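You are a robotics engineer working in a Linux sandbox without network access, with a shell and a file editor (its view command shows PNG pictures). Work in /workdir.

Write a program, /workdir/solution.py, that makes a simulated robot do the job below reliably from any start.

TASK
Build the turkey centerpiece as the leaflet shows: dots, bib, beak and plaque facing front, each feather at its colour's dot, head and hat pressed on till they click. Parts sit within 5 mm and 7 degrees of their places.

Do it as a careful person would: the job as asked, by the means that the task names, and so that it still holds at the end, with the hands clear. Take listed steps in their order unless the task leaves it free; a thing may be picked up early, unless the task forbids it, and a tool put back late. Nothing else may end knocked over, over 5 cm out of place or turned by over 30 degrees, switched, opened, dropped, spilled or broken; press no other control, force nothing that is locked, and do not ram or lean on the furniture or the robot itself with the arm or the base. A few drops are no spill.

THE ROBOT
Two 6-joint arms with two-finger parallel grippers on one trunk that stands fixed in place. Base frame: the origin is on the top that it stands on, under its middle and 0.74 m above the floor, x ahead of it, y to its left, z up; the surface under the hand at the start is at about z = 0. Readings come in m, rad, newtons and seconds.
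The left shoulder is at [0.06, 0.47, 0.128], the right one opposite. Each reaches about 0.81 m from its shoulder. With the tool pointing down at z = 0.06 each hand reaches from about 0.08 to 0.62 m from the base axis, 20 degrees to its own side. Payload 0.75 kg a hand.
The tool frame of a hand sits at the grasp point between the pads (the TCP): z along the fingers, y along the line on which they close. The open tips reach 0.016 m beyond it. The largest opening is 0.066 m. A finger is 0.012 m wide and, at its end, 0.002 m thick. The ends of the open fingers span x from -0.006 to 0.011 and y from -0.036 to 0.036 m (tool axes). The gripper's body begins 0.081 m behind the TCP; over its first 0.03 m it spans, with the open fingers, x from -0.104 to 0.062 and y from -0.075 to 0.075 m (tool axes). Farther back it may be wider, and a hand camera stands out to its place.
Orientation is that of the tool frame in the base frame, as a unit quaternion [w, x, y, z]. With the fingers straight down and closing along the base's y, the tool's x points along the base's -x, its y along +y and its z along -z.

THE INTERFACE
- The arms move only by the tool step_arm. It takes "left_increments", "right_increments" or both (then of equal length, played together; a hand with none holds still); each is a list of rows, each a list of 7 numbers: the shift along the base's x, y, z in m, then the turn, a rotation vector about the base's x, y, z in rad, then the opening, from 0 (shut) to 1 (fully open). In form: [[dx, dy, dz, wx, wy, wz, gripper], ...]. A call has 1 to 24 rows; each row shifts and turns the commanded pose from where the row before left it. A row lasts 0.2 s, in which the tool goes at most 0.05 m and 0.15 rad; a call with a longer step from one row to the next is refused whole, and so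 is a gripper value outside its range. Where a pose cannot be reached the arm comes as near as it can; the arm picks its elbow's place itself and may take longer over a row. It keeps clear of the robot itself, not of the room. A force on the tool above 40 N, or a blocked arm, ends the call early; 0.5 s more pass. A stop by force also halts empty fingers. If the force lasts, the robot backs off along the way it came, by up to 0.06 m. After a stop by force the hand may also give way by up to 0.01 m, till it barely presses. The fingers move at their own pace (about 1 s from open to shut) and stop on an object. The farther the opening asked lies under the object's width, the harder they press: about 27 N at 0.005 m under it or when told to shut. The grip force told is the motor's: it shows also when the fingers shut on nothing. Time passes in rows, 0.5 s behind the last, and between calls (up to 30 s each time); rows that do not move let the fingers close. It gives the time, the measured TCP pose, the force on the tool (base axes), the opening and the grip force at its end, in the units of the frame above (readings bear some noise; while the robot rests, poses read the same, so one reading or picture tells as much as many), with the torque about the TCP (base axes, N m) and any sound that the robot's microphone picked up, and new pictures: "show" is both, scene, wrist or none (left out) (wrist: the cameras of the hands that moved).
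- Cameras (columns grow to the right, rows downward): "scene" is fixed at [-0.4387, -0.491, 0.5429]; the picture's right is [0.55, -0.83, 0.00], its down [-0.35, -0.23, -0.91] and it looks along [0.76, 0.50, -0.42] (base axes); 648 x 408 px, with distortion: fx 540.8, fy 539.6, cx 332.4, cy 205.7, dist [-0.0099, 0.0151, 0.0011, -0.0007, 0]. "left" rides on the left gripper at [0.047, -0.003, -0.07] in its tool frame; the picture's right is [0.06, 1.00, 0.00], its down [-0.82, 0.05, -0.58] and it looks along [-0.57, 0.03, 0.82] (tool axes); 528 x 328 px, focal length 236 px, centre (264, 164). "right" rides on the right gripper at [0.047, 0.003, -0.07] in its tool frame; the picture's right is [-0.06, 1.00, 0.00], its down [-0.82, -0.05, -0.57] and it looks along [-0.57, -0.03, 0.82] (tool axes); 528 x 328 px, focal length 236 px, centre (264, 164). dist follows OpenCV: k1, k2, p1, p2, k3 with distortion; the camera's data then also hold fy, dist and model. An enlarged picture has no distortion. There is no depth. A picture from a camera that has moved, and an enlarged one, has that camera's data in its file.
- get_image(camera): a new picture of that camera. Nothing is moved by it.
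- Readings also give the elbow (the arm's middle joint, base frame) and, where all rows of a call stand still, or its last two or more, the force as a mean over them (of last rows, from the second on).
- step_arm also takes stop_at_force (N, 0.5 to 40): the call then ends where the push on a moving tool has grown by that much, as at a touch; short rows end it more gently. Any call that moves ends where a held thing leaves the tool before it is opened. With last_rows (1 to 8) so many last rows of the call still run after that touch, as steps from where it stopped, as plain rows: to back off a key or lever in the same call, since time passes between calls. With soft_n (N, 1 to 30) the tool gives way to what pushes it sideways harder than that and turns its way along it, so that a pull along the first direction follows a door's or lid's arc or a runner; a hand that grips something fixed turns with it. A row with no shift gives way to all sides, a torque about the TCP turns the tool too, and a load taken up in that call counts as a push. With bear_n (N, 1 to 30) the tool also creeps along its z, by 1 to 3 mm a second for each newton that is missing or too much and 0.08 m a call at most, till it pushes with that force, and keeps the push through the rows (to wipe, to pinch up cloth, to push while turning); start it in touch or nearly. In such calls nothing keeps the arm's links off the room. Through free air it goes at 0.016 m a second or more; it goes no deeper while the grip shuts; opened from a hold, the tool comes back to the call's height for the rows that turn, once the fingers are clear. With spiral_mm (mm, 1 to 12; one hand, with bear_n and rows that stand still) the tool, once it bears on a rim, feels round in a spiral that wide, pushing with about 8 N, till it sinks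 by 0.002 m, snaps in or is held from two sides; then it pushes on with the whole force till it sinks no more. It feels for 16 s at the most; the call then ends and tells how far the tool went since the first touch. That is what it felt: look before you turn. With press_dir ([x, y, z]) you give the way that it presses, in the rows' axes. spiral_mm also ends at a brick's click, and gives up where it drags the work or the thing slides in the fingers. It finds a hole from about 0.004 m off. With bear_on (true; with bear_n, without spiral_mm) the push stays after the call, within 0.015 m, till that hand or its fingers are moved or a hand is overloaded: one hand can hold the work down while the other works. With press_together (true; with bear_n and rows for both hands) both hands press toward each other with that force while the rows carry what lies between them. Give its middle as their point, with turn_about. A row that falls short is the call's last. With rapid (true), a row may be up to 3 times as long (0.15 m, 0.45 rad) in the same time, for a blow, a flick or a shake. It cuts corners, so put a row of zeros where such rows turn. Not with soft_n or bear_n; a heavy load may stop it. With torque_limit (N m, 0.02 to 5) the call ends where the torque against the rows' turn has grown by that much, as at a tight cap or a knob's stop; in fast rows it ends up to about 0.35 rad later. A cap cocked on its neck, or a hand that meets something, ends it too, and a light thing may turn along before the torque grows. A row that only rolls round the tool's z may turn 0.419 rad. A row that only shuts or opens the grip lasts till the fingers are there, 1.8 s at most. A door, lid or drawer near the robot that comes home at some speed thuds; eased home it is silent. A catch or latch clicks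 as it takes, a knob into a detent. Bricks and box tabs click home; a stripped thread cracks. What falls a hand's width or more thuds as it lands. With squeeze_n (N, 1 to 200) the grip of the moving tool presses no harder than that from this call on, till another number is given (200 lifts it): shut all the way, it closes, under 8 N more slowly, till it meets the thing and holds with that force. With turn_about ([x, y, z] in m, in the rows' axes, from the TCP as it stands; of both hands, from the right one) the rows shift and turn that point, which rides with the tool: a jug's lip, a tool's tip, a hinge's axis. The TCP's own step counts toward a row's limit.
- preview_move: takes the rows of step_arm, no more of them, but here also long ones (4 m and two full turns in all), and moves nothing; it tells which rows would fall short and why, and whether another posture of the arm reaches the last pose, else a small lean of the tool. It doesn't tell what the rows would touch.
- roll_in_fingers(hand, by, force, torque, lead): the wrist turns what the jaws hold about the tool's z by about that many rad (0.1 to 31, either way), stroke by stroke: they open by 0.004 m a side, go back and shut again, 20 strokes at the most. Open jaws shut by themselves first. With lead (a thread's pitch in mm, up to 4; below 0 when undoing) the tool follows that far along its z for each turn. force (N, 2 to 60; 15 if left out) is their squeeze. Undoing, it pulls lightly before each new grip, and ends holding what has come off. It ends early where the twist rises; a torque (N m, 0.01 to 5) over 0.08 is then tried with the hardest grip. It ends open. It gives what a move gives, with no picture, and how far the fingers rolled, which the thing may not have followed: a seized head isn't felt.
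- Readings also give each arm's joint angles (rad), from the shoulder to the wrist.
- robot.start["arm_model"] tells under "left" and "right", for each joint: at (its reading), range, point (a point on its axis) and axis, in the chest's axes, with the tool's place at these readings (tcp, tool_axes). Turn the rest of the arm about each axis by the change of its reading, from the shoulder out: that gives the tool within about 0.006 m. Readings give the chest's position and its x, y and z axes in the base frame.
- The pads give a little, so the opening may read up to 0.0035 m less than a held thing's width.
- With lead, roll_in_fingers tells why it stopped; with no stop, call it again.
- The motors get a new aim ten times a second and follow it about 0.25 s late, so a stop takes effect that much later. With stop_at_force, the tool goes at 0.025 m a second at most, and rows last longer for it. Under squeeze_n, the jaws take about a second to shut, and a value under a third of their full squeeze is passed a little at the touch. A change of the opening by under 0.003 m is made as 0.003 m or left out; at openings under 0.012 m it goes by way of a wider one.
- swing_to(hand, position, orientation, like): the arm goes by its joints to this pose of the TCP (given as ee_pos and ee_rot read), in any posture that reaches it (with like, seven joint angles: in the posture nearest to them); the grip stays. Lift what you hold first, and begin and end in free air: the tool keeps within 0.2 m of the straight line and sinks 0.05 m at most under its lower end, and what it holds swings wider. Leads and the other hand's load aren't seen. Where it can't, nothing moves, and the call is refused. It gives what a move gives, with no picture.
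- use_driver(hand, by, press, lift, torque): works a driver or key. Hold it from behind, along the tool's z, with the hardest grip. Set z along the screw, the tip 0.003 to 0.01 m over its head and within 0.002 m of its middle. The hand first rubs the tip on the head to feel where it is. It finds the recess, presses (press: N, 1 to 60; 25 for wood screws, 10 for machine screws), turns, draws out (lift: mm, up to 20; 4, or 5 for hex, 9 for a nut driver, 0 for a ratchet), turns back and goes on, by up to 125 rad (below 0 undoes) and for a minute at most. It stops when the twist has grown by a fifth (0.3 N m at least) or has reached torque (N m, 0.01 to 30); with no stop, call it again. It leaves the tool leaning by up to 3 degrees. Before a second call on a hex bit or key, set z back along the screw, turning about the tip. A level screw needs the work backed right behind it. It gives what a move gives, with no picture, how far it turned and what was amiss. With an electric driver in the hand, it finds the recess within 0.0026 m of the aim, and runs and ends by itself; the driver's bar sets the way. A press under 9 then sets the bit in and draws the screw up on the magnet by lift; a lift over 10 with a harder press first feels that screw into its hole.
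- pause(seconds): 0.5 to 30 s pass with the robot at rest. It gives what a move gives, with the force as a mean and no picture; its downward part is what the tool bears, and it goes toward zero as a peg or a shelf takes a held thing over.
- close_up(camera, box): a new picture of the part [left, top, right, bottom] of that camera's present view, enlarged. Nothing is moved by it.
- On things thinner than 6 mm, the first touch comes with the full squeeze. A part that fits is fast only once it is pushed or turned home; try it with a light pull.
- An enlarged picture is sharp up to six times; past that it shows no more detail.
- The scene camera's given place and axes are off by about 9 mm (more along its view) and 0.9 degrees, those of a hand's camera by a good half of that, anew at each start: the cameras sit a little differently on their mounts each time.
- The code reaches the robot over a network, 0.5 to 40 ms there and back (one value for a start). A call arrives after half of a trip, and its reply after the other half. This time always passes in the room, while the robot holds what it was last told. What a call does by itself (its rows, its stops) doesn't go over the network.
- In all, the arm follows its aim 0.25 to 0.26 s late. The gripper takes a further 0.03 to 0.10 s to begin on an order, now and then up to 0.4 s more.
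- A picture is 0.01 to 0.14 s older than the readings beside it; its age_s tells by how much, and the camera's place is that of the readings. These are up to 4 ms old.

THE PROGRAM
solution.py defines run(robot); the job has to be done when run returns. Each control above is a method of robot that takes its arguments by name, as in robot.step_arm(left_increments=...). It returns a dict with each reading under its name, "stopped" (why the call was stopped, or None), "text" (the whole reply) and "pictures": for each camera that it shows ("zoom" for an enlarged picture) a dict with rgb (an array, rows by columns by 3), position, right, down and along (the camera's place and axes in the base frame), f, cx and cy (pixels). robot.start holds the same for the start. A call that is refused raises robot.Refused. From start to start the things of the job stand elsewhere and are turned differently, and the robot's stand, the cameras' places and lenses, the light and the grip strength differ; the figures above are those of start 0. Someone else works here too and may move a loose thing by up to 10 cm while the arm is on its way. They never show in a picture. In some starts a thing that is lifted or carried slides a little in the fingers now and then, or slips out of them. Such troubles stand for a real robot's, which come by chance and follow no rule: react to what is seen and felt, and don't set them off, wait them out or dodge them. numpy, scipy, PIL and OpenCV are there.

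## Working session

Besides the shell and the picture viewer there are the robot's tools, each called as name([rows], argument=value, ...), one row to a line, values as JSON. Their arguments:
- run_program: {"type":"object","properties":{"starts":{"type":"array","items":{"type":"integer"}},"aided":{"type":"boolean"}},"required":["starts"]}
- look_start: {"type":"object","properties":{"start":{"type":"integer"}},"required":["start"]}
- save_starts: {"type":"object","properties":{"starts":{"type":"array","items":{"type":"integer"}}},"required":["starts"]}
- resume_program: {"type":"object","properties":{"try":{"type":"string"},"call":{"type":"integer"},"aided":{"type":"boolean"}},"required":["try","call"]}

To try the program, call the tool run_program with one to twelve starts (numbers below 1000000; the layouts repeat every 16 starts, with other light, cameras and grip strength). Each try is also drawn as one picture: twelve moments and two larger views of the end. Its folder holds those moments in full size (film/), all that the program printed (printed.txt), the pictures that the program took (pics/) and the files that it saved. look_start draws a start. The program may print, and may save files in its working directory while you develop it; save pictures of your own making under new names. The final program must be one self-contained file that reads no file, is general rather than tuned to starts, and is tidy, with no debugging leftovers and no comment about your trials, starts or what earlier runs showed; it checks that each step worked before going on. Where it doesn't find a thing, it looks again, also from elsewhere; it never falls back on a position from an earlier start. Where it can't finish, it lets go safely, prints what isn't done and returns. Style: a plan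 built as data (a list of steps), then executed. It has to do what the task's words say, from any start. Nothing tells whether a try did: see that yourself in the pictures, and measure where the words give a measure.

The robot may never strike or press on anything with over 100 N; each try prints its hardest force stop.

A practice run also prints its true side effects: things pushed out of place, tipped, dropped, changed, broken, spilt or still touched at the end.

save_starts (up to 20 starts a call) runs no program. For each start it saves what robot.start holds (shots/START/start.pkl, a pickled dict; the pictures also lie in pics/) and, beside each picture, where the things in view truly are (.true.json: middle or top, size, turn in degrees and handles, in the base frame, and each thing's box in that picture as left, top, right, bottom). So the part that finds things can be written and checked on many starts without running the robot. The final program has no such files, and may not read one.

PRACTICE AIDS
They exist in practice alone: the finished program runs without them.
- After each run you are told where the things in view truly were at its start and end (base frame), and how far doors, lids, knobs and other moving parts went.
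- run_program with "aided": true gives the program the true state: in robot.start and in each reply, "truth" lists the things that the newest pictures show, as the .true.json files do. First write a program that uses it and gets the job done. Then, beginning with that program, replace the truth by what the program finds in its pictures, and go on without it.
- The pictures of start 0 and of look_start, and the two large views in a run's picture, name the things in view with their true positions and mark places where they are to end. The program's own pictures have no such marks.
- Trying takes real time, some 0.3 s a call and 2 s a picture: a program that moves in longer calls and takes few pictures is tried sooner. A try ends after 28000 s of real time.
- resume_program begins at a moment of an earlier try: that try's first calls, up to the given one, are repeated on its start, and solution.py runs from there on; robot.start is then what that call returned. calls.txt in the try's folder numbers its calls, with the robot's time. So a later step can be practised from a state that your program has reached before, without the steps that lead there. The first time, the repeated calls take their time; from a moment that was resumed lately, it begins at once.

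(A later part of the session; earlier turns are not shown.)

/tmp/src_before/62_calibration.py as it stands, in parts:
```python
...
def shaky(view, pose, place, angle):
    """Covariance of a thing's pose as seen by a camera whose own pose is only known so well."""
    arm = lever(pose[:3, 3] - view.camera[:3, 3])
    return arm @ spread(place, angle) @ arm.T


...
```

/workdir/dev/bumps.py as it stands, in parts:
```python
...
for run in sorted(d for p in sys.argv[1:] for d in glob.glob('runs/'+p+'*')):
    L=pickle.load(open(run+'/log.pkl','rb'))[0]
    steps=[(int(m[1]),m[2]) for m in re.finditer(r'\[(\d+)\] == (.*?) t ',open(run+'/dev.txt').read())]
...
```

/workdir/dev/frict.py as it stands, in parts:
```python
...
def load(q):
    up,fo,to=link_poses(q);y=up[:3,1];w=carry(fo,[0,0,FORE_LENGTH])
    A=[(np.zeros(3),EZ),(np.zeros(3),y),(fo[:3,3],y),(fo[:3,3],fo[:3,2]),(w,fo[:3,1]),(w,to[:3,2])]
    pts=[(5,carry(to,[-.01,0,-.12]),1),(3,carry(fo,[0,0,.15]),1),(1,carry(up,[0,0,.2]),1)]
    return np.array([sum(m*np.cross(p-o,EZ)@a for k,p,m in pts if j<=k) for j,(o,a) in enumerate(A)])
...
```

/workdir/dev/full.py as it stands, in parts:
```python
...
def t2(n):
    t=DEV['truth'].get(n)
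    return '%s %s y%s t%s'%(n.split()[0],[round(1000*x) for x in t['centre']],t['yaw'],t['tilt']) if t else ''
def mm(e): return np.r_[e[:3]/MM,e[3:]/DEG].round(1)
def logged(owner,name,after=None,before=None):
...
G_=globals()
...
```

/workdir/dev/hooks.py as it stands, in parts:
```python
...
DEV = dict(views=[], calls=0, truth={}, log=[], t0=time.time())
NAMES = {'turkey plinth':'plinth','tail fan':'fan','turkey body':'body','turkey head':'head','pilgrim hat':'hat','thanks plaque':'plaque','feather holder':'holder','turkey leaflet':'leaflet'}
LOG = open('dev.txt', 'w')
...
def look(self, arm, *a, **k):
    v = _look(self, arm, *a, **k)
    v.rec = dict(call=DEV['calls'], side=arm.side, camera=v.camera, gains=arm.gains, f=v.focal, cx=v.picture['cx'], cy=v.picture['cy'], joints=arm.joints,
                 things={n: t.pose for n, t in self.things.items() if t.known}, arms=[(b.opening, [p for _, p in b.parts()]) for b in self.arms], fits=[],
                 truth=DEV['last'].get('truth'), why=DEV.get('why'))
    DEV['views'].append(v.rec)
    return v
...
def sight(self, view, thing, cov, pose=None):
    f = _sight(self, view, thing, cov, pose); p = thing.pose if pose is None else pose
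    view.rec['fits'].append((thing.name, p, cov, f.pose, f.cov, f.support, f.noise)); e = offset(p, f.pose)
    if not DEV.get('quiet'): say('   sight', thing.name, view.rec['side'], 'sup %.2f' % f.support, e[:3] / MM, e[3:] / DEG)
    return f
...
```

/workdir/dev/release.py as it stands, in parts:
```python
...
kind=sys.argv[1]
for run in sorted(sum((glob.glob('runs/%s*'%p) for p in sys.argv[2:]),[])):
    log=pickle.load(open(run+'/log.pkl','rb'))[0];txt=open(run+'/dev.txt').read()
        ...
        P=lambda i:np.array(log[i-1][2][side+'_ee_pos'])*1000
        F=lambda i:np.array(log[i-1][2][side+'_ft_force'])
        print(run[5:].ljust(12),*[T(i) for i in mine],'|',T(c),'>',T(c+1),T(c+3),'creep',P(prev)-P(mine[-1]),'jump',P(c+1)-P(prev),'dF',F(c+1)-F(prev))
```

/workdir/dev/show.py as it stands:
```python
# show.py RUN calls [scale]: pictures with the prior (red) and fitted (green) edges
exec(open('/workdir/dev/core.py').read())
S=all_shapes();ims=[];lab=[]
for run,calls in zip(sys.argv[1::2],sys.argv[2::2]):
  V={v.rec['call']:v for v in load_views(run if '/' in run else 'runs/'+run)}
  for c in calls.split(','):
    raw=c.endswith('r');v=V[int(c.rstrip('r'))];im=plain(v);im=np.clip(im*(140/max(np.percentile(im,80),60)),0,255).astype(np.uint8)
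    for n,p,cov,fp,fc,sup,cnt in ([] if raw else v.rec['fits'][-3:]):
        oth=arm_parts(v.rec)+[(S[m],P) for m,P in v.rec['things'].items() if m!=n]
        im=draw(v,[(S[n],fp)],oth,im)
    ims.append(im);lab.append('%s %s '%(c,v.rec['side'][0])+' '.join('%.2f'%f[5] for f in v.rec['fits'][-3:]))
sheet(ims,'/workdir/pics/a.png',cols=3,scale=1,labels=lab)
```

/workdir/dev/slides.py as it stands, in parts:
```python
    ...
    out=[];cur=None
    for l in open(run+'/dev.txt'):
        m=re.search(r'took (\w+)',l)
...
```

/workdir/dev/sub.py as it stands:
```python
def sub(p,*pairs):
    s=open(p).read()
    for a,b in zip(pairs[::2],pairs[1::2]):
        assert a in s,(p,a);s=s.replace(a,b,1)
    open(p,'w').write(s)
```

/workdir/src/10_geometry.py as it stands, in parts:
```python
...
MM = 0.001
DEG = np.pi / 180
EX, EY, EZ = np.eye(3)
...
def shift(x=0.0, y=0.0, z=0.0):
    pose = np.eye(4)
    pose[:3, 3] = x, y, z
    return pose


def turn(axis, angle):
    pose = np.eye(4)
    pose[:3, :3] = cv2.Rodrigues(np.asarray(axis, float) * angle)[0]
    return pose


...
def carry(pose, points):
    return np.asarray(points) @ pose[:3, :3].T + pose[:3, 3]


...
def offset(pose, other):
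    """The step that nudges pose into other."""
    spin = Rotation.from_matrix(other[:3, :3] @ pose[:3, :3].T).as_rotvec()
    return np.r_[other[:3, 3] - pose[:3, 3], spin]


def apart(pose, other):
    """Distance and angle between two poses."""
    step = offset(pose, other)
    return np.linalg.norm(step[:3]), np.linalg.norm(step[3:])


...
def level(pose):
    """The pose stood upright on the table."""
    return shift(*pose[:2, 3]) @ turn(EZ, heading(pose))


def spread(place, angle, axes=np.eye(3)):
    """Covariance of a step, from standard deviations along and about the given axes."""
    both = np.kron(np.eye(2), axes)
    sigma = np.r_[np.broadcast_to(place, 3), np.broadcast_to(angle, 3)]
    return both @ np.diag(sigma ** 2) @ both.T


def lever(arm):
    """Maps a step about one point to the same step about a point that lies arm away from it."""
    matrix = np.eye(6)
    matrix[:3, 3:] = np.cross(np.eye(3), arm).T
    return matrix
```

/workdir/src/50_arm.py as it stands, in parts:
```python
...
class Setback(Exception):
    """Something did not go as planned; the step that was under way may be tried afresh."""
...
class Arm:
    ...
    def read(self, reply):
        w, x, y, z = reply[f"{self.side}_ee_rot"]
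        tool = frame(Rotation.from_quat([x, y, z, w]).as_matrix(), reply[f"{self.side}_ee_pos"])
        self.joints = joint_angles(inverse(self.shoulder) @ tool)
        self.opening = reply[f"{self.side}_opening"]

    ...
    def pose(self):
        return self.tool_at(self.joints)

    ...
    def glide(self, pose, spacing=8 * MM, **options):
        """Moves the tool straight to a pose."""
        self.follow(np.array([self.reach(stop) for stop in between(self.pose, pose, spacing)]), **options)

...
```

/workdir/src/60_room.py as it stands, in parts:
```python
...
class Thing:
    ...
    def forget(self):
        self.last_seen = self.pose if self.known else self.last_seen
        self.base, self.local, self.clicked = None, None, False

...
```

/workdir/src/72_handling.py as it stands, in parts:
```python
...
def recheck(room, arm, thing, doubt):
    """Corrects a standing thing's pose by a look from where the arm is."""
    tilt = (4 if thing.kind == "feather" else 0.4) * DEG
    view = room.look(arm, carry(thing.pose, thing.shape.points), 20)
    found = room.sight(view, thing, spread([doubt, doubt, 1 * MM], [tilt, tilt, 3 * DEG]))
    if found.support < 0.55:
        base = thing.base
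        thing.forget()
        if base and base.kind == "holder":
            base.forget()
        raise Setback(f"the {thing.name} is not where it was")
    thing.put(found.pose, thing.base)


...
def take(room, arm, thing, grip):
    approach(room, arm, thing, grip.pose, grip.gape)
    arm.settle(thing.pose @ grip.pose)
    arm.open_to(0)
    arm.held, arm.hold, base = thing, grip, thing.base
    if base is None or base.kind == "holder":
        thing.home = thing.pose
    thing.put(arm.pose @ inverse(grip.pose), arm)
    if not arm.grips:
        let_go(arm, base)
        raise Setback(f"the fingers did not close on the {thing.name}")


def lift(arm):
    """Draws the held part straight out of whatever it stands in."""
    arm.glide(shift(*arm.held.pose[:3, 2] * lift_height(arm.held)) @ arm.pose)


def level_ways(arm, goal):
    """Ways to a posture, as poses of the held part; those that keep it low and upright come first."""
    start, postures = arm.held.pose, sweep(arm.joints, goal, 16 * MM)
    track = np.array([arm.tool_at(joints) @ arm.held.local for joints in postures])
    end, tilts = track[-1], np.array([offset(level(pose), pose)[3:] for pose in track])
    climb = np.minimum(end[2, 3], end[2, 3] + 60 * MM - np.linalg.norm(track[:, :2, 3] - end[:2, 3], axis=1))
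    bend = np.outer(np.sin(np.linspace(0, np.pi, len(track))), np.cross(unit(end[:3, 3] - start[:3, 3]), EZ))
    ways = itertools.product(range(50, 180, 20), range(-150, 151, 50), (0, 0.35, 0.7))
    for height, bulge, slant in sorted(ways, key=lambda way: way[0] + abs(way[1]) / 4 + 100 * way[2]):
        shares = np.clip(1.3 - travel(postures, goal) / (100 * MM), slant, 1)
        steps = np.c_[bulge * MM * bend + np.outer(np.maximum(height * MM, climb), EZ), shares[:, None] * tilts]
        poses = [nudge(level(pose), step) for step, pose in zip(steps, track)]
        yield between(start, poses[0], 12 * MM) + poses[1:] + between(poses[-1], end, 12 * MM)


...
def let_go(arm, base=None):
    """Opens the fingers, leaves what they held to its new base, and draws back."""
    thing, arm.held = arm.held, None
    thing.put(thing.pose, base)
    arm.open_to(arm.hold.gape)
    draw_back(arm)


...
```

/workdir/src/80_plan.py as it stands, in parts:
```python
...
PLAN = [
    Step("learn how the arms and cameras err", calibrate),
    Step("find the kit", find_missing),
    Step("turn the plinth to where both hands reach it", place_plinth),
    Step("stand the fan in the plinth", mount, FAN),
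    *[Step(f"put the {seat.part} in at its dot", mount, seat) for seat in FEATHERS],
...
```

```bash
cd /workdir && cat src/30_shapes.py
```

```text
# ---------------------------------------------------------------- the kit (each part's front is its -y)

COLOURS = ("purple", "red", "orange", "yellow", "green", "teal", "pink")
HOLDER_SLOTS = [(x * MM, -45 * MM) for x in (-93, -31, 31, 93)] + [(x * MM, 45 * MM) for x in (-62, 0, 62)]


def fan_spoke(colour):
    """The pose on the fan whose z runs from the hub out through that colour's slot."""
    return shift(z=16 * MM) @ turn(EY, (COLOURS.index(colour) - 3) * 20 * DEG)


def plinth_shape():
    """Only the rims of its top are gone by, as its foot is lost in its own shadow."""
    holes = [oblong(66.5, 10, 56, 32), oblong(20.5, 14.5, -2, 32), oblong(60.5, 6.5, -60, 32)]
    marks = [Mark(oblong(105, 82, 0, 32), "walnut", "either")] + [Mark(hole, "walnut", "walnut", True) for hole in holes]
    return Shape([Solid(box((-105, 105), (-82, 82), (0, 32)), "walnut", outlined=False)], marks)


def fan_shape(radius=66, hub=16, half=9.3, slot=(6.8, 4.5), dot=(54.4, 6.05)):
    angle = np.linspace(0, np.pi, 25)
    outline = np.r_[[[radius, 0]], np.c_[radius * np.cos(angle), hub + radius * np.sin(angle)], [[-radius, 0]]]
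    marks, tells = [], []
    for colour in COLOURS:
        spoke = fan_spoke(colour)
        face = spoke @ shift(0, -half * MM, dot[0] * MM) @ turn(EX, 90 * DEG)
        marks += [Mark(carry(spoke, oblong(*slot, 0, radius - 0.2)), "beech", "beech", True),
                  Mark(carry(face, ring(dot[1], 0, 16)), colour, "either")]
        tells.append((carry(face, ring(2.5, 0, 4)), -EY, colour))
    return Shape([Solid(slab(outline, half), "beech")], marks, slab_creases(outline, half, "beech"), tells)


def feather_shape(colour, side=((7.5, 24.5), (12.8, 54.5), (15.5, 85), (14.4, 100.6), (9.4, 113.1), (2.7, 119)),
                  half=3.7, quill=(5.45, 3.75), tip=(3.7, 3, 2)):
    outline = np.array([*side, *[(-x, z) for x, z in side[::-1]]])
    stem = np.r_[oblong(*tip[:2]), oblong(*quill, 0, tip[2]), oblong(*quill, 0, side[0][1])]
    return Shape([Solid(slab(outline, half), colour), Solid(stem, "peg")], [], slab_creases(outline, half, colour))


def peg(bottom, top):
    return Solid(lathe([(2.5, bottom), (2.5, top - 1), (1.5, top)], 12), "peg")


def body_shape(belly=((16, 12.5), (22.1, 18.8), (25.6, 35), (24.8, 47.5), (21, 55.4), (16.4, 64), (9.6, 73)),
               neck=(9.6, 83.8), wing=(25.4, 39.1, 4.35, 14.8, 19.4), bib=(-21.5, 37.3, 13.85, 4.8, 17.2)):
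    foot, creases = block(40, 28, 12.5, "foot")
    solids = [Solid(lathe(belly), "brown"), Solid(lathe([(neck[0], 70), neck]), "brown"), foot, peg(80, 91),
              Solid(ellipsoid((0, *bib[:2]), bib[2:]), "cream")]
    solids += [Solid(ellipsoid((sign * wing[0], 0, wing[1]), wing[2:]), "wing") for sign in (-1, 1)]
    tells = [(box((x,), (-25,), (bib[1] + z,)), unit(np.array([x, -20, z])), "cream")
             for x, z in ring(10, 0, 10)[:, :2] / MM]
    return Shape(solids, [Mark(ring(*neck), "brown", "brown")], creases, tells)


def head_shape(middle=16, radius=19, collar=(6, 35.7), top=42.5, beak=(5.2, 28.8, 16), eye=(24, 22.2, 4.2, 2)):
    cone = np.r_[ring(beak[0], 17, 12), ring(0.4, beak[1], 6)]
    angle = np.linspace(np.arccos(middle / radius), np.pi - 0.1, 16)
    ball = lathe(zip(radius * np.sin(angle), middle - radius * np.cos(angle)), 32)
    forward = shift(z=beak[2] * MM) @ turn(EX, 90 * DEG)
    solids = [Solid(ball, "face"), Solid(lathe([(collar[0], 30), collar]), "face"),
              peg(34, top), Solid(carry(forward, cone), "beak"),
              Solid(ellipsoid((3, -18, 8.5), (2.5, 2.5, 5), 12), "any", outlined=False)]
    marks = []
    for sign in (-1, 1):
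        socket = shift(z=middle * MM) @ turn(EZ, sign * eye[0] * DEG) @ turn(EX, (90 - eye[1]) * DEG)
        marks += [Mark(carry(socket, ring(eye[2], radius - 0.3, 12)), "white", "face"),
                  Mark(carry(socket, ring(eye[3], radius + 0.2, 12)), "black", "white")]
    tells = [(point[None], unit(point - carry(forward, 15 * MM * EZ)), "beak")
             for point in carry(forward, lathe([(3, 20), (1.9, 23), (0.7, 26)], 6))]
    return Shape(solids, marks, [], tells)


def hat_shape(brim=(21, 2.4), band=(13.8, 13.15, 9), crown=(11.75, 26.4)):
    solids = [Solid(lathe([(brim[0], 0), brim], 32), "black"),
              Solid(lathe([(band[0], brim[1]), band[1:]], 32), "gold"),
              Solid(lathe([band[1:], crown], 32), "black")]
    return Shape(solids)


def plaque_shape():
    solid, creases = block(120, 12, 36, "cream")
    letters = [(box(np.arange(x - 7, x + 7, 0.5), (-6,), (23,)), -EY, "ink") for x in range(-45, 46, 15)]
    return Shape([solid], [], creases, letters)


def holder_shape():
    solid, creases = block(236, 130, 26, "pine")
    return Shape([solid], [], creases)


def leaflet_shape(front=-96, top=(56, 265), back=97):
    board = np.r_[box((-210, 210), (front, front + 3), (0,)), box((-210, 210), (top[0], top[0] + 3), top[1:])]
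    stand = np.r_[box((-205, 205), (front + 10, back), (0,)), box((-205, 205), top[:1], (top[1] - 30,))]
    return Shape([Solid(board, "paper"), Solid(stand, "any", outlined=False)])


# ---------------------------------------------------------------- the robot's own parts

def finger_piece(*levels):
    """Part of the +y finger, from cross-sections (z, least x, most x, inner y, outer y)."""
    return np.vstack([box(level[1:3], level[3:], level[:1]) for level in levels])


TIP_END, TIP_ROOT = (16, -1.6, 8.2, -0.15, 1.4), (-12, -11.5, 14.1, 2.55, 12.7)
FINGER = Shape([Solid(finger_piece(TIP_END, TIP_ROOT), "finger"),
                Solid(finger_piece((-12, -11.7, 14.3, 2.3, 13), (-52, -29, 29, 3, 23), (-81, -22, 22, 3, 23)),
                      "finger", outlined=False)])
PALM = Shape(Solid(box(*span), "finger", outlined=False) for span in (
    ((-24, 24), (-76, 76), (-114, -81)), ((24, 64), (-10, 10), (-92, -66)),
    ((-106, -50), (-28, 28), (-146, -92)), ((-50, 28), (-28, 28), (-200, -114))))
FOREARM = Shape([Solid(lathe([(30, -35), (48, 0), (50, 320), (28, 350)], 10), "finger", outlined=False)])
UPPER_ARM = Shape([Solid(box((-70, 25), (-32, 32), (120, 330)), "finger", outlined=False)])
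ARM_BASE = Shape([Solid(lathe([(112, 0), (112, 12), (75, 80), (60, 165)], 12), "finger", outlined=False)])
POLE = Shape([Solid(lathe([(55, 0), (55, 50), (40, 110)], 12), "finger", outlined=False),
              Solid(np.r_[ring(32, 60, 8), ring(45, 700, 8) - 0.18 * EX], "finger", outlined=False)])
PALM_POINTS, FINGER_POINTS = (np.vstack([solid.skin(min(solid.radius / 4, 7 * MM)) for solid in shape.solids])
                              for shape in (PALM, FINGER))


def finger_points(points, opening):
    """Points of one finger, placed on both fingers of a hand that stands so far open."""
    return [(points + EY * opening / 2) * [1, sign, 1] for sign in (1, -1)]


@lru_cache(maxsize=64)
def hand_shape(opening):
    fingers = [Solid(points, solid.paint, solid.outlined)
               for solid in FINGER.solids for points in finger_points(solid.points, opening)]
    return Shape(fingers + PALM.solids)
```

```bash
cd /workdir && cat > dev/pulls.py <<'EOF'
# pulls.py PREFIXES: what happened at each feather's grip and lift
import pickle,sys,glob,re,numpy as np
rows=[]
for d in sorted(sum([glob.glob('runs/%s*'%p) for p in sys.argv[1:]],[])):
    try: L=pickle.load(open(d+'/log.pkl','rb'))[0]
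    except Exception: continue
    def tr(i,name):
        for t in L[i-1][2].get('truth') or []:
            if t['name']==name: return t
    for m in re.finditer(r'\[(\d+)\]  took (\w+ feather) (\w+) lean (\d+)',open(d+'/dev.txt').read()):
        c=int(m[1]);n=m[2];a,b,e=tr(c-1,n),tr(c,n),tr(c+1,n);h0,h1=tr(c-1,'feather holder'),tr(c+1,'feather holder')
        if not(a and b and e and h0 and h1) or a['centre'][2]>.07: continue
        w=lambda x:(x+90)%180-90
        F=np.array(L[c][2][m[3]+'_ft_force'])
        rows.append((np.linalg.norm(np.subtract(h0['centre'],h1['centre']))*1000,h1['tilt'],a['tilt'],b['tilt'],e['tilt'],w(a['yaw']-h0['yaw']),w(b['yaw']-h0['yaw']),w(e['yaw']-h0['yaw']),F[2],int(m[4]),d[5:],c,n[:3]))
A=np.array([r[:10] for r in rows]);np.set_printoptions(precision=1,suppress=True,linewidth=200)
print(len(A),'cols: holder move, tilt | tilt before, gripped, lifted | yaw before, gripped, lifted | Fz lean')
for q in(1,10,50,90,99): print(q,np.percentile(A,q,axis=0))
for r in sorted(rows,reverse=True)[:12]: print(np.array(r[:10]),*r[10:])
EOF
python3 dev/pulls.py 023 024 025 026 027 028; python3 -c "
import json,glob
for s in (0,1,2):
  T={t['name']:t for f in glob.glob(f'shots/{s}/pics/*.true.json') for t in json.load(open(f))['things']}
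  print([(n[:3],t['tilt']) for n,t in T.items() if 'feather' in n])"
```

```text
304 cols: holder move, tilt | tilt before, gripped, lifted | yaw before, gripped, lifted | Fz lean
1 [ 0.   0.   0.   0.   0.   0.  -3.  -2.  -3.1  0. ]
10 [ 0.   0.   0.   0.   0.   0.  -1.  -1.  -2.3  0. ]
50 [ 0.   0.   0.   0.   0.   0.   0.   0.  -1.1  0. ]
90 [ 1.   0.   0.   0.   1.   0.   1.   1.  -0.1 30. ]
99 [ 1.   0.   0.   1.   1.   0.   2.   2.   0.7 50. ]
[24.2 11.   9.   8.   8.   0.  -3.  -5.  -4.6 10. ] 028_start49 282 ora
[ 1.4  0.   0.   0.   0.   0.   0.   0.  -0.3  0. ] 025_start20 268 gre
[ 1.   0.   9.   9.   9.   0.   0.   0.  -0.8 10. ] 023_start1 779 ora
[ 1.   0.   0.   0.   1.   0.   3.   3.  -1.8  0. ] 025_start23 383 tea
[ 1.  0.  0.  0.  1.  0.  1.  1. -1.  0.] 028_start7 242 gre
[ 1.   0.   0.   0.   1.   0.   1.   1.  -1.7  0. ] 024_start8 403 tea
[ 1.   0.   0.   0.   1.   0.  -1.  -1.  -1.4 30. ] 024_start10 367 pur
[ 1.  0.  0.  0.  0.  0.  2.  2. -1.  0.] 027_start40 373 tea
[ 1.   0.   0.   0.   0.   0.   2.   1.  -2.3  0. ] 025_start21 263 gre
[ 1.   0.   0.   0.   0.   0.   1.   1.  -2.5  0. ] 028_start36 255 yel
[ 1.   0.   0.   0.   0.   0.   0.   1.  -1.5 10. ] 027_start35 381 tea
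[ 1.   0.   0.   0.   0.   0.   0.   1.  -1.7  0. ] 028_start7 379 tea
[('pur', 0), ('red', 0), ('ora', 0), ('yel', 0), ('gre', 0), ('tea', 0), ('pin', 0), ('fea', 0)]
[('pur', 0), ('red', 0), ('ora', 9), ('yel', 0), ('gre', 0), ('tea', 0), ('pin', 0), ('fea', 0)]
[('pur', 0), ('red', 0), ('ora', 0), ('yel', 0), ('gre', 0), ('tea', 0), ('pin', 0), ('fea', 0)]
```

```bash
cd /workdir && python3 dev/show.py 028_start49 278,280,290 && cat src/40_vision.py
```

```text
# ---------------------------------------------------------------- fitting shapes to pictures

class View:
    """One picture, with its camera's pose, the gains that make its colours neutral, and the arms as they stood."""

    def __init__(self, picture, camera, gains=1.0, arms=()):
        self.picture, self.camera, self.gains, self.arms = picture, camera, gains, list(arms)
        self.focal = picture["f"]
        self.centre = np.array([picture["cx"], picture["cy"]]) - 0.5
        self.size = np.array(picture["rgb"].shape[1::-1])
        self.blurred = {}

    @cached_property
    def rgb(self):
        return self.picture["rgb"].astype(np.float32) * np.float32(self.gains) / 255

    def project(self, points):
        local = (points - self.camera[:3, 3]) @ self.camera[:3, :3]
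        depth = np.maximum(local[..., 2:], 0.002)
        return local[..., :2] / depth * self.focal + self.centre, local[..., 2]

    def rays(self, pixels):
        local = np.c_[(pixels - self.centre) / self.focal, np.ones(len(pixels))]
        return unit(local) @ self.camera[:3, :3].T

    def table_points(self, pixels, height):
        rays = self.rays(pixels)
        return self.camera[:3, 3] + rays * (height - self.camera[2, 3]) / np.minimum(rays[:, 2:], -0.001)

    def shows(self, pixels, margin=2):
        return np.all((pixels >= margin) & (pixels <= self.size - 1 - margin), axis=-1)

    def colours(self, pixels, blur=0.6):
        """Colours at an array of pixel places (rows x columns x 2)."""
        blur = round(blur, 1)
        if blur not in self.blurred:
            self.blurred[blur] = cv2.GaussianBlur(self.rgb, (0, 0), blur)
        return cv2.remap(self.blurred[blur], pixels.astype(np.float32), None, cv2.INTER_LINEAR,
                         borderMode=cv2.BORDER_REPLICATE)


def pixel_grid(view, step):
    return np.stack(np.meshgrid(*(np.arange(step / 2, size, step) for size in view.size)), -1)


def tone(rgb):
    """Brightness and two colour coordinates that shading leaves nearly unchanged."""
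    red, green, blue = np.moveaxis(rgb, -1, 0)
    total = red + green + blue + 0.05
    return np.stack([np.log(total / 3), (red - green) / total, (green - blue) / total], -1)


def likeness(tones, paint):
    """How much each tone looks like the paint, from 0 to 1."""
    mean, weights = PAINTS[paint]
    miss = (tones - mean) @ weights
    return 1 / (1 + ((miss * miss).sum(-1) / 12) ** 2)


def trace(view, pixels, things):
    """Depth and solid that each pixel sees among things, a list of (shape, pose)."""
    rays = view.rays(pixels)
    depth, seen = np.full(len(rays), np.inf), np.full(len(rays), None)
    for shape, pose in things:
        eye, local = carry(inverse(pose), view.camera[:3, 3]), rays @ pose[:3, :3]
        for solid in shape.solids:
            here = solid.hit(eye, local)
            nearer = here < depth
            depth[nearer], seen[nearer] = here[nearer], solid
    return depth, seen


def in_sight(view, points, things):
    """Which of the points the picture shows, with none of the things in front of them."""
    pixels, depth = view.project(points)
    distance = np.linalg.norm(points - view.camera[:3, 3], axis=1)
    return view.shows(pixels) & (depth > 0.01) & (trace(view, pixels, things)[0] > distance - 3 * MM)


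def front_shown(view, shape, pose, others):
    """Above zero where the marks of the shape's front show as they should, below zero where they are missing."""
    patches, normals, paints = map(np.array, zip(*shape.tells))
    patches, middles = carry(pose, patches), carry(pose, patches.mean(1))
    facing = (unit(view.camera[:3, 3] - middles) * (normals @ pose[:3, :3].T)).sum(1) > 0.25
    shown = facing & in_sight(view, middles, [(shape, pose), *others])
    tones = tone(view.colours(view.project(patches)[0]))
    return np.mean(shown * [likeness(patch, paint).max() - 0.4 for patch, paint in zip(tones, paints)])


def edge_segments(view, shape, pose):
    """Stretches of edge that face the camera: (end, other end, solid, inner paint, outer paint, hole).
    Walking along one in the picture, its inner side lies to the right."""
    eye = carry(inverse(pose), view.camera[:3, 3])
    found = []
    for solid in shape.solids:
        if solid.outlined:
            pixels, depth = view.project(carry(pose, solid.points))
            loop = cv2.convexHull(pixels.astype(np.float32), returnPoints=False).ravel()
            found += [(solid.points[a], solid.points[b], solid, solid.paint, None, False)
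                      for a, b in zip(loop, np.roll(loop, -1)) if min(depth[a], depth[b]) > 0.01]
    for mark in shape.marks:
        if unit(eye - mark.points.mean(0)) @ mark.facing > 0.2:
            found += [(b, a, None, mark.inner, mark.outer, mark.hole)
                      for a, b in zip(mark.points, np.roll(mark.points, -1, 0))]
    for a, b, one, other, paint in shape.creases:
        towards = unit(eye - a)
        if min(towards @ one, towards @ other) > 0.15:
            found.append((a, b, None, paint, paint, False))
    return found


@dataclass
class Edges:
    """Visible edge points of a shape, with the paints expected on both sides of each."""
    points: np.ndarray
    pixels: np.ndarray
    normals: np.ndarray
    inner: np.ndarray
    outer: np.ndarray
    hole: np.ndarray
    share: float


def visible_edges(view, shape, pose, others, count=400):
    segments = edge_segments(view, shape, pose)
    if not segments:
        return None
    start, end, solid, inner, outer, hole = (np.array(column) for column in zip(*segments))
    start, end = carry(pose, start), carry(pose, end)
    first, last = view.project(start)[0], view.project(end)[0]
    reach = np.cumsum(np.minimum(np.linalg.norm(last - first, axis=1), 1000))
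    along = np.arange(0.5, reach[-1], np.clip(reach[-1] / count, 1.5, 6))
    which = np.searchsorted(reach, along)
    part = (reach[which] - along) / np.diff(reach, prepend=0)[which]
    points = end[which] + part[:, None] * (start - end)[which]
    pixels, depth = view.project(points)
    keep = view.shows(pixels) & (depth > 0.01)
    which, points, pixels = which[keep], points[keep], pixels[keep]
    normals = unit(last - first)[which] @ np.array([[0, -1], [1, 0]])
    things = [(shape, pose), *others]
    distance = np.linalg.norm(points - view.camera[:3, 3], axis=1)
    depth_in, seen_in = trace(view, pixels - 0.7 * normals, things)
    depth_out, seen_out = trace(view, pixels + 2.0 * normals, things)
    drawn = np.equal(solid[which], None)
    slack = 2 * MM + 10 * distance / view.focal
    keep = np.where(drawn, np.minimum(depth_in, depth_out) > distance - slack,
                    (seen_in == solid[which]) & (depth_out > distance - 0.5 * MM))
    behind = np.array(["any" if seen is None else seen.paint for seen in seen_out], object)
    outer = np.where(drawn, outer[which], behind)
    if keep.sum() < 8:
        return None
    return Edges(points[keep], pixels[keep], normals[keep], inner[which][keep], outer[keep], hole[which][keep],
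                 keep.sum() / len(along))


def edge_evidence(view, edges, across):
    """How much each place across each edge point (offsets in pixels) looks like that edge, 0 to 1."""
    step = across[1] - across[0]
    side = max(1, int(round(2.0 / step)))
    wide = np.r_[across[0] - step * np.arange(side, 0, -1), across, across[-1] + step * np.arange(1, side + 1)]
    places = edges.pixels[:, None] + wide[:, None] * edges.normals[:, None]
    tangent = edges.normals[:, None, ::-1] * [1, -1]
    rgb = sum(view.colours(places + k * tangent, max(0.6, 0.5 * step)) for k in (-1.2, 0, 1.2)) / 3
    change = np.gradient(np.log(rgb + 0.08), axis=1)[:, side:-side] / min(step, 1.0)
    strength = np.linalg.norm(change, axis=2)
    tones = tone(rgb)
    before, after = tones[:, :-2 * side], tones[:, 2 * side:]
    fits = np.zeros_like(strength)
    for inner, outer in set(zip(edges.inner, edges.outer)):
        rows = (edges.inner == inner) & (edges.outer == outer)
        if outer == inner:
            beyond = 0.6 * likeness(after[rows], inner)
        elif outer == "either":
            beyond = 0.8
        elif outer == "any":
            beyond = 1 - 0.8 * likeness(after[rows], inner)
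        else:
            beyond = 0.15 + 0.85 * likeness(after[rows], outer)
        fits[rows] = likeness(before[rows], inner) * beyond
    fits[edges.hole] *= np.where(change[edges.hole].sum(2) > 0, 1.4, 0.1)
    peak = cv2.dilate(strength, np.ones((1, 2 * side + 1), np.uint8))
    crest = (strength / (peak + 1e-6)) ** 4
    return fits * crest * peak ** 2 / (peak ** 2 + 0.035 ** 2) * view.shows(places[:, side:-side], 1)


def edge_motion(view, edges, pose):
    """How far each edge point moves across its edge, in pixels, per unit of a step of the pose."""
    axes = view.camera[:3, :3]
    local = (edges.points - view.camera[:3, 3]) @ axes
    outward = np.c_[edges.normals, -(edges.normals * local[:, :2]).sum(1) / local[:, 2]]
    slide = view.focal / local[:, 2:] * outward @ axes.T
    return np.c_[slide, np.cross(edges.points - pose[:3, 3], slide)]


def best_guess(motion, evidence, across, cov, random):
    """Random search for the step that lays most edge points on evidence."""
    rows = np.arange(len(motion))[:: max(1, len(motion) // 200)]
    motion, evidence, step = motion[rows], evidence[rows].astype(np.float32), across[1] - across[0]
    root = np.linalg.cholesky(cov)
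    seeds, width = np.zeros((1, 6)), 1.0
    for count, soft in ((4000, 2.0), (2000, 1.4), (1500, 1.0), (1000, 0.7)):
        trials = np.r_[seeds, seeds[random.integers(len(seeds), size=count)] + width * random.normal(size=(count, 6))]
        smooth = cv2.GaussianBlur(evidence, (0, 1), soft) * soft
        smooth[:, [0, -1]] = 0
        index = np.clip(np.rint((trials @ root.T @ motion.T - across[0]) / step), 0, len(across) - 1).astype(int)
        score = smooth[np.arange(len(rows)), index].mean(1) * (1 - 0.006 * (trials ** 2).sum(1))
        seeds, width = trials[np.argsort(-score)[:25]], width * 0.4
    return root @ seeds[0]


@dataclass
class Fit:
    """cov takes in what was known before; noise is the covariance of what the picture alone tells.
    support is the share of the visible edge that the picture bears out."""
    pose: np.ndarray
    cov: np.ndarray
    noise: np.ndarray
    support: float = 0.0


def fit(view, shape, pose, cov, others=(), rounds=4):
    """The pose near the expected one at which the shape's edges lie on those in the picture."""
    expected, prior, reach = pose, np.linalg.inv(cov), None
    for stage in range(rounds):
        edges = visible_edges(view, shape, pose, others)
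        if edges is None:
            return Fit(expected, cov, 100 * cov)
        motion = edge_motion(view, edges, pose)
        scale = view.focal / np.linalg.norm(edges.points - view.camera[:3, 3], axis=1).mean()
        noise = np.hypot(0.6, 0.15 * MM * scale)
        if reach is None:
            reach = min(3 * np.sqrt(((motion @ cov) * motion).sum(1)).mean(), 90)
        reach = max(reach, 4 * noise, 4)
        across = np.linspace(-reach, reach, 61 if reach > 15 else 41)
        evidence = edge_evidence(view, edges, across)
        step = np.zeros(6)
        if stage == 0 and reach > 5 * noise:
            step = best_guess(motion, evidence, across, cov, np.random.default_rng(0))
        drift = offset(expected, pose)
        for width in np.maximum(np.array([0.2, 0.14, 0.1, 0.07, 0.05, 0.05]) * reach, 1.5 * noise):
            near = evidence * np.exp(-0.5 * ((across - (motion @ step)[:, None]) / width) ** 2)
            target = (near ** 2 * across).sum(1) / ((near ** 2).sum(1) + 1e-9)
            weight = near.max(1) * min(1.0, 80 / len(motion)) / max(noise, 0.5 * width) ** 2
            told = (motion.T * weight) @ motion
            step = np.linalg.solve(prior + told, (motion.T * weight) @ target - prior @ drift)
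        pose, reach = nudge(pose, step), 0.35 * reach
    support = float(np.minimum(near.max(1) / 0.4, 1).mean())
    told *= min(1.0, 2 * edges.share ** 1.5 * support ** 3)
    return Fit(pose, np.linalg.inv(prior + told), np.linalg.inv(prior / 100 + told), support)


def face_front(view, shape, pose, others, count):
    """The pose in that of so many turns which the picture bears out best, and whether it leaves no doubt."""
    angles = np.arange(count) * 2 * np.pi / count
    poses = [pose @ turn(EZ, angle) for angle in angles]
    if shape.tells:
        merits = np.array([front_shown(view, shape, turned, others) for turned in poses])
    else:
        holes = Shape(shape.solids, [mark for mark in shape.marks if mark.hole])
        merits = np.array([fit(view, holes, turned, spread(0.4 * MM, 0.2 * DEG), others).support for turned in poses])
    best = merits.argmax()
    rival = merits[np.cos(angles - angles[best]) < 0.5].max(initial=0 if count > 2 else -1)
    return poses[best], merits[best] > rival + 0.08
```

View /workdir/pics/a.png

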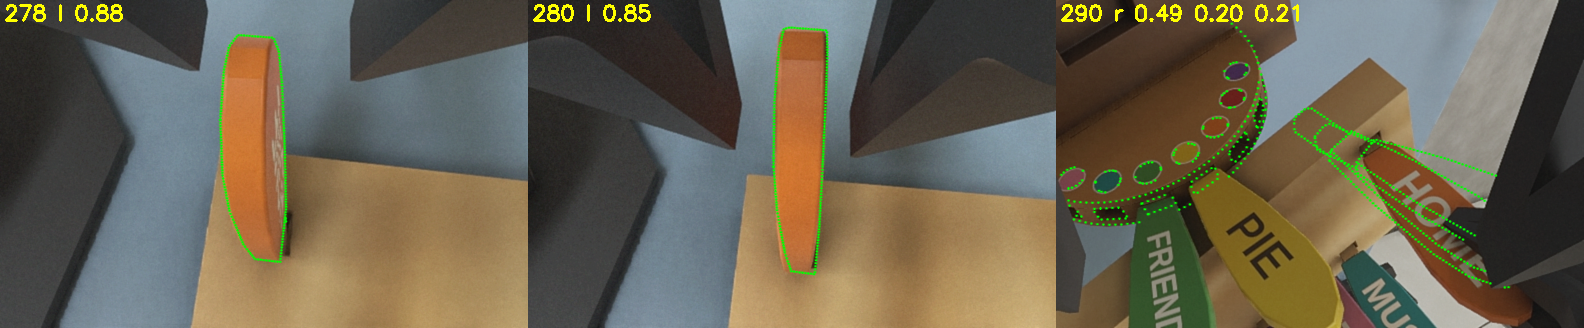

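```bash
cd /workdir && python3 -c "
import json,glob
for s in range(16):
  T={t['name']:t for f in glob.glob(f'shots/{s}/pics/*.true.json') for t in json.load(open(f))['things']}
  print(s,len([n for n in T if n.endswith('feather')]),[(n,t['tilt'],t['centre'],t['yaw']) for n,t in T.items() if t['tilt'] and 'leaflet' not in n])
print(T['teal feather'])"; ls -d runs/*_start{1,17,33,49} 2>/dev/null; for r in runs/02[2-8]_start{1,17,33,49}; do [ -f $r/dev.txt ] && grep -A4 'put the orange' $r/dev.txt | cut -c1-120; done
```

```text
0 7 []
1 7 [('orange feather', 9, [0.217, 0.479, 0.066], -83.0)]
2 7 []
3 7 []
4 7 []
5 7 []
6 7 []
7 7 []
8 7 []
9 7 []
10 6 []
11 7 []
12 7 []
13 7 []
14 7 []
15 7 []
{'name': 'teal feather', 'centre': [0.338, 0.306, 0.066], 'size': [0.032, 0.008, 0.119], 'yaw': -55.0, 'tilt': 0, 'foot_top_z': [0.006, 0.125]}
runs/007_start1
runs/010_start1
runs/012_start17
runs/020_start1
runs/021_start1
runs/022_start1
runs/023_start1
runs/028_start49
[768] == put the orange feather in at its dot t 1730 cpu 102
[774]    recheck sup 0.94 [ 1.7  1.4  0.2 -0.7 -1.6  0.2]
[776]    recheck sup 0.93 [-0.3 -1.2  4.3  1.9  0.4  1.5]
[779]  took orange feather left lean 10 op 6.8
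[788]    cmp r sup 0.61 0.72 [-1.1 -1.1 -0.9  0.5 -1.4  0.7] 
[273] == put the orange feather in at its dot t 594 cpu 31
[278]    recheck sup 0.88 [ 1.7  0.8  0.5 -0.7 -2.2 -3.1]
[280]    recheck sup 0.85 [ 4.1 -0.1  1.2 -0.7 -1.  -3.5]
[282]  took orange feather left lean 10 op 7.6
[290]    cmp r sup 0.49 0.20 0.21 [0. 0. 0. 0. 0. 0.] UNCOUNTED
```

```bash
cd /workdir && cat src/20_solids.py | sed -n 60,140p; grep -n -A8 'def shaky' src/*.py; cat src/78_plinth.py
```

```text
    @cached_property
    def skin(self):
        return np.vstack([solid.skin(np.clip(solid.radius / 4, 5 * MM, 18 * MM)) for solid in self.solids])

    @cached_property
    def probes(self):
        """Points spread evenly just under the surface that shows."""
        skin = np.vstack([solid.skin(self.radius / 20) for solid in self.solids if solid.paint != "any"])
        return np.random.default_rng(0).permutation(0.92 * skin + 0.08 * skin.mean(0))[:150]


FAR_SIDE, SUPPLY_HEIGHT = 0.65, 0.15


class Obstacles:
    """The table top, the supplies along its far side and some placed shapes,
    ready for asking how near points come to them."""

    def __init__(self, things):
        placed = [(solid, pose) for shape, pose in things for solid in shape.solids]
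        self.centres = np.array([carry(pose, solid.centre) for solid, pose in placed])
        self.radii = np.array([solid.radius for solid, _ in placed])
        self.planes = [solid.planes @ inverse(pose) for solid, pose in placed]

    def gap(self, points, enough=40 * MM):
        least = min(enough, points[:, 2].min(), np.maximum(FAR_SIDE - points[:, 0], points[:, 2] - SUPPLY_HEIGHT).min())
        outside = cdist(self.centres, points) - self.radii[:, None]
        for index in np.nonzero(outside.min(1) < least)[0]:
            near, planes = points[outside[index] < least], self.planes[index]
            if len(near):
                least = min(least, (near @ planes[:, :3].T + planes[:, 3]).max(1).min())
        return least


# The builders below take millimetres and give points in metres.

def box(x, y, z):
    return np.array(list(itertools.product(x, y, z))) * MM


def oblong(half_x, half_y, y=0.0, z=0.0):
    return np.array([[-half_x, y - half_y, z], [half_x, y - half_y, z],
                     [half_x, y + half_y, z], [-half_x, y + half_y, z]]) * MM


def ring(radius, z=0.0, count=24):
    angle = np.arange(count) * 2 * np.pi / count
    return np.c_[radius * np.cos(angle), radius * np.sin(angle), np.full(count, z)] * MM


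def lathe(profile, count=24):
    return np.vstack([ring(radius, z, count) for radius, z in profile])


def ellipsoid(centre, radii, count=20):
    angle = np.linspace(0.06, np.pi - 0.06, count // 2 + 2)
    return lathe(zip(np.sin(angle), np.cos(angle)), count) * radii + np.array(centre) * MM


def slab(outline, half):
    """An outline in the x-z plane, made thick along y."""
    return np.array([[x, y, z] for y in (-half, half) for x, z in outline]) * MM


def slab_creases(outline, half, paint):
    """The rims of both faces of a slab whose outline runs anticlockwise in x, z."""
    found = []
    for (x0, z0), (x1, z1) in zip(outline, np.roll(outline, -1, 0)):
        side = unit(np.array([z1 - z0, 0, x0 - x1]))
        for sign in (-1, 1):
            ends = np.array([[x0, sign * half, z0], [x1, sign * half, z1]]) * MM
            found.append((*ends, side, sign * EY, paint))
    return found


def block(length, width, height, paint):
    """The solid and the creases of a block that stands on the origin."""
    outline = np.array([[length / 2, 0], [length / 2, height], [-length / 2, height], [-length / 2, 0]])
    across = [(np.array([x, -width / 2, z]) * MM, np.array([x, width / 2, z]) * MM,
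               np.sign(x) * EX, EZ if z else -EZ, paint) for x, z in outline]
    return Solid(slab(outline, width / 2), paint), slab_creases(outline, width / 2, paint) + across
src/62_calibration.py:12:def shaky(view, pose, place, angle):
src/62_calibration.py-13-    """Covariance of a thing's pose as seen by a camera whose own pose is only known so well."""
src/62_calibration.py-14-    arm = lever(pose[:3, 3] - view.camera[:3, 3])
src/62_calibration.py-15-    return arm @ spread(place, angle) @ arm.T
src/62_calibration.py-16-
src/62_calibration.py-17-
src/62_calibration.py-18-def adjust(room, sightings):
src/62_calibration.py-19-    """Sets both arms' flaws and the plinth's pose so as to explain the sightings best.
src/62_calibration.py-20-    A sighting is (arm, posture, pose seen, weights): of the plinth, or without a posture of the fingers."""


# ---------------------------------------------------------------- turning the plinth to where it can be worked on

def rim_of(thing):
    """Points all round the sides of a block."""
    corners = oblong(*thing.shape.points[:, :2].max(0) / MM, z=20)
    return np.vstack([np.linspace(a, b, 40) for a, b in zip(corners, np.roll(corners, -1, 0))])


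def workable(room, pose):
    """Whether every part that is still to come could be brought into its seat if the plinth stood at this pose."""
    plinth, kept = room.things["plinth"], {thing: (thing.base, thing.local) for thing in room.things.values()}
    plinth.put(pose)
    try:
        for seat in [seat for seat in SEATS if not room.things[seat.part].rides_on(plinth)]:
            part, goals = room.things[seat.part], seat.goals(room)
            start = part.pose if part.kind == "feather" else goals[0]
            if not best_of(room, part, ways_to_carry(room, part, start, goals, seat.depth)):
                return False
            part.put(goals[0], room.things[seat.base])
        return True
    finally:
        for thing, (base, local) in kept.items():
            thing.base, thing.local = base, local


def work_places(room):
    """Free poses for the plinth, the handiest first: its back to the left arm, and near to both arms."""
    plinth, shoulder = room.things["plinth"], room.arms[0].shoulder[:2, 3]
    obstacles, rim = Obstacles(room.standing(room.load_of(plinth))), rim_of(plinth)
    places = itertools.product(np.arange(0.42, 0.58, 0.01), np.arange(-77, -46, 2), np.arange(-10, 11, 5))

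    def awkwardness(place):
        distance, azimuth, angle = place
        return max(distance - 0.49, 0.3 * (0.49 - distance)) + (0.08 * abs(azimuth + 59) + 0.11 * abs(angle)) * DEG

    for distance, azimuth, angle in sorted(places, key=awkwardness):
        pose = shift(*(shoulder + distance * bearing(azimuth * DEG, 0)[:2])) @ turn(EZ, (azimuth + 90 + angle) * DEG)
        if obstacles.gap(carry(pose, rim)) > 12 * MM:
            yield pose


def slide_path(room, thing, goal):
    """Poses along a clear way over the table from the thing's place to the goal, or None."""
    obstacles, start, rim = Obstacles(room.standing(room.load_of(thing))), level(thing.pose), rim_of(thing)
    ends = np.array([[*pose[:2, 3], heading(pose)] for pose in (start, goal)])
    ends[1, 2] = ends[0, 2] + offset(start, goal)[5]
    wanted = min(11 * MM, obstacles.gap(carry(start, rim)) - 1 * MM)
    for boldness in np.linspace(0.2 * min(room.setbacks, 1), 1, 600):
        stops = np.array([ends[0], *ends + room.random.normal(size=(2, 3)) * [0.06, 0.06, 0.3] * boldness, ends[1]])
        if boldness > 0.5 and room.random.random() < 0.5:
            stops[2:, 2] -= 2 * np.pi * np.sign(ends[1, 2] - ends[0, 2])
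        path = [shift(x, y) @ turn(EZ, yaw) for a, b in zip(stops, stops[1:])
                for x, y, yaw in np.linspace(a, b, int(np.linalg.norm((b - a) * [1, 1, 0.13]) / (8 * MM)) + 2)[1:]]
        if all(obstacles.gap(carry(pose, rim)) > wanted for pose in room.random.permutation(path)):
            return path
    return None


def slide(room, thing, path):
    """Slides a thing along as much of the path as one hold allows."""
    obstacles = Obstacles(room.standing(room.load_of(thing)))

    def stretch(arm, grip):
        postures = []
        for tool in [stand_off(thing.pose @ grip.pose)] + [pose @ grip.pose for pose in path]:
            joints = arm.joints_for(tool, 0.06)
            if joints is None or arm.margins(joints, obstacles, grip.gape)[0] < 6 * MM:
                break
            if postures and abs(joints - postures[-1]).max() > 1 or arm.joints_for(stand_off(tool), 0.03) is None:
                break
            postures.append(joints)
        return postures[1:]

    holds = [(arm, grip, stretch(arm, grip)) for arm in room.arms for grip in GRIPS[thing.kind]
             if best_of(room, thing, [(arm, grip, way_in(thing.pose @ grip.pose))])]
    if not any(postures for _, _, postures in holds):
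        raise Setback(f"no hand can slide the {thing.name}")
    arm, grip, postures = max(holds, key=lambda hold: len(hold[2]) * (1 - hold[1].fault / 3 + room.whim() / 3))
    take(room, arm, thing, grip)
    try:
        arm.follow(np.array(postures), touching=True)
        end = path[len(postures) - 1]
        miss = offset(level(thing.pose), end)
        arm.glide(nudge(end, miss) @ grip.pose, touching=True)
    finally:
        let_go(arm)
        thing.put(level(thing.pose))


def is_near(pose, other, distance, angle):
    return other is not None and np.all(np.array(apart(pose, other)) < (distance, angle))


def place_plinth(room):
    """Sees to it that the plinth stands where all of its seats are within reach, sliding it stretch by stretch."""
    plinth = room.things["plinth"]
    find_missing(room)
    if is_near(plinth.pose, room.work_place, 30 * MM, 12 * DEG):
        return
    empty_hands(room)
    if len(room.load_of(plinth)) > 1 and workable(room, plinth.pose):
        room.work_place = plinth.pose
        return
    places = (pose for pose in itertools.islice(work_places(room), 120) if workable(room, pose))
    for goal in itertools.islice(places, 25):
        for _ in range(5):
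            path = slide_path(room, plinth, goal)
            if path is None or is_near(plinth.pose, goal, 16 * MM, 7 * DEG):
                break
            slide(room, plinth, path)
            confirm_plinth(room, go_and_see(room, plinth, plinth.pose, []))
        if path and workable(room, plinth.pose):
            room.work_place = plinth.pose
            return
    raise Setback("the plinth cannot be brought to a place where it can be worked on")
```

```bash
cd /workdir && python3 - <<'EOF'
exec(open('/workdir/dev/sub.py').read())
sub('src/72_handling.py','''    tilt = (4 if thing.kind == "feather" else 0.4) * DEG
    view = room.look(arm, carry(thing.pose, thing.shape.points), 20)
    found = room.sight(view, thing, spread([doubt, doubt, 1 * MM], [tilt, tilt, 3 * DEG]))
''','''    angles = np.array([4, 4, 0.7] if thing.kind == "feather" else [0.4, 0.4, 3]) * DEG
    view = room.look(arm, carry(thing.pose, thing.shape.points), 20)
    found = room.sight(view, thing, spread([doubt, doubt, 1 * MM], angles, thing.pose[:3, :3]))
''','''def level_ways(''','''def came_along(room, arm, base, step):
    """Whether a base is seen to hang from the held part, which has been lifted out of it by this step."""
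    view = room.look(arm, carry(base.pose, base.shape.points))
    standing = room.sight(view, base, shaky(view, base.pose, 1.5 * MM, 0.4 * DEG) + spread(1 * MM, 0.5 * DEG))
    if standing.support > 0.65:
        return False
    to_base = lever(base.pose[:3, 3] + step[:3, 3] - arm.held.pose[:3, 3])
    hanging = room.sight(view, base, to_base @ spread(3 * MM, 7 * DEG) @ to_base.T, step @ base.pose)
    return hanging.support > max(standing.support + 0.15, 0.55) and hanging.pose[2, 3] > base.pose[2, 3] + 8 * MM


def draw_out(room, arm, base):
    """Lifts a part off its base. A feather that leans in the holder would jam there, so it is stood upright first."""
    thing = arm.held
    if base and base.kind == "holder":
        in_slot = thing.pose @ shift(z=10 * MM)
        thing.home = shift(z=in_slot[2, 3] - 10 * MM) @ level(in_slot)
        if apart(thing.pose, thing.home)[1] > 3 * DEG:
            arm.glide(thing.home @ arm.hold.pose, 2.5 * MM, touching=True)
    start = arm.pose
    lift(arm)
    if base and came_along(room, arm, base, shift(*(arm.pose - start)[:3, 3])):
        arm.glide(start, 4 * MM, touching=True)
        let_go(arm, base)
        base.forget()
        raise Setback(f"the {thing.name} sticks in the {base.name}")


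def level_ways(''','''        take(room, arm, thing, grip)
        lift(arm)
''','''        base = thing.base
        take(room, arm, thing, grip)
        draw_out(room, arm, base)
''','''    if base is None or base.kind == "holder":
        thing.home = thing.pose
''','''    if base is None:
        thing.home = thing.pose
''')
EOF
cat >> dev/full.py <<'EOF'
logged(G_,'came_along',lambda r,room,arm,base,step:('   along',r,*['%.2f'%f[5] for f in DEV['views'][-1]['fits']],mm(offset(*DEV['views'][-1]['fits'][-1][1:4:2])),t2(base.name),t2(arm.held.name)))
EOF
cat > dev/jam.py <<'EOF'
# dev: orange first, pulled askew once so that it jams
_draw_out=draw_out
def draw_out(room,arm,base):
    if arm.held.name=='orange feather' and not DEV.get('jammed'):
        DEV['jammed']=1;start=arm.pose
        arm.glide(arm.held.pose@turn(EZ,-6*DEG)@turn(EY,4*DEG)@arm.hold.pose,2.5*MM,touching=True);lift(arm)
        if came_along(room,arm,base,shift(*(arm.pose-start)[:3,3])):
            arm.glide(start,4*MM,touching=True);let_go(arm,base);base.forget();raise Setback('sticks')
        return
    _draw_out(room,arm,base)
PLAN[3:-1]=[PLAN[3],PLAN[6],PLAN[7]]
EOF
./build.sh dev/hooks.py dev/full.py dev/jam.py && python3 dev/fake.py 1 | cut -c1-100; grep along /tmp/fake/1/dev.txt | cut -c1-150
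```

```text
The turkey is built.
BAD **fan 318.2/41/0 **yel 271.8/39/0 **gre 285.7/39/-20 **ora 417.4/39/-11 **red 298.0/39/-40 **pur
[125]    along False 1.00 [0. 0. 0. 0. 0. 0.] holder [277, 398, 13] y-83.0 t0 orange [217, 479, 66] y-83.0 t9
[157]    along False 1.00 [0. 0. 0. 0. 0. 0.] holder [277, 398, 13] y-83.0 t0 red [236, 362, 66] y-83.0 t0
```

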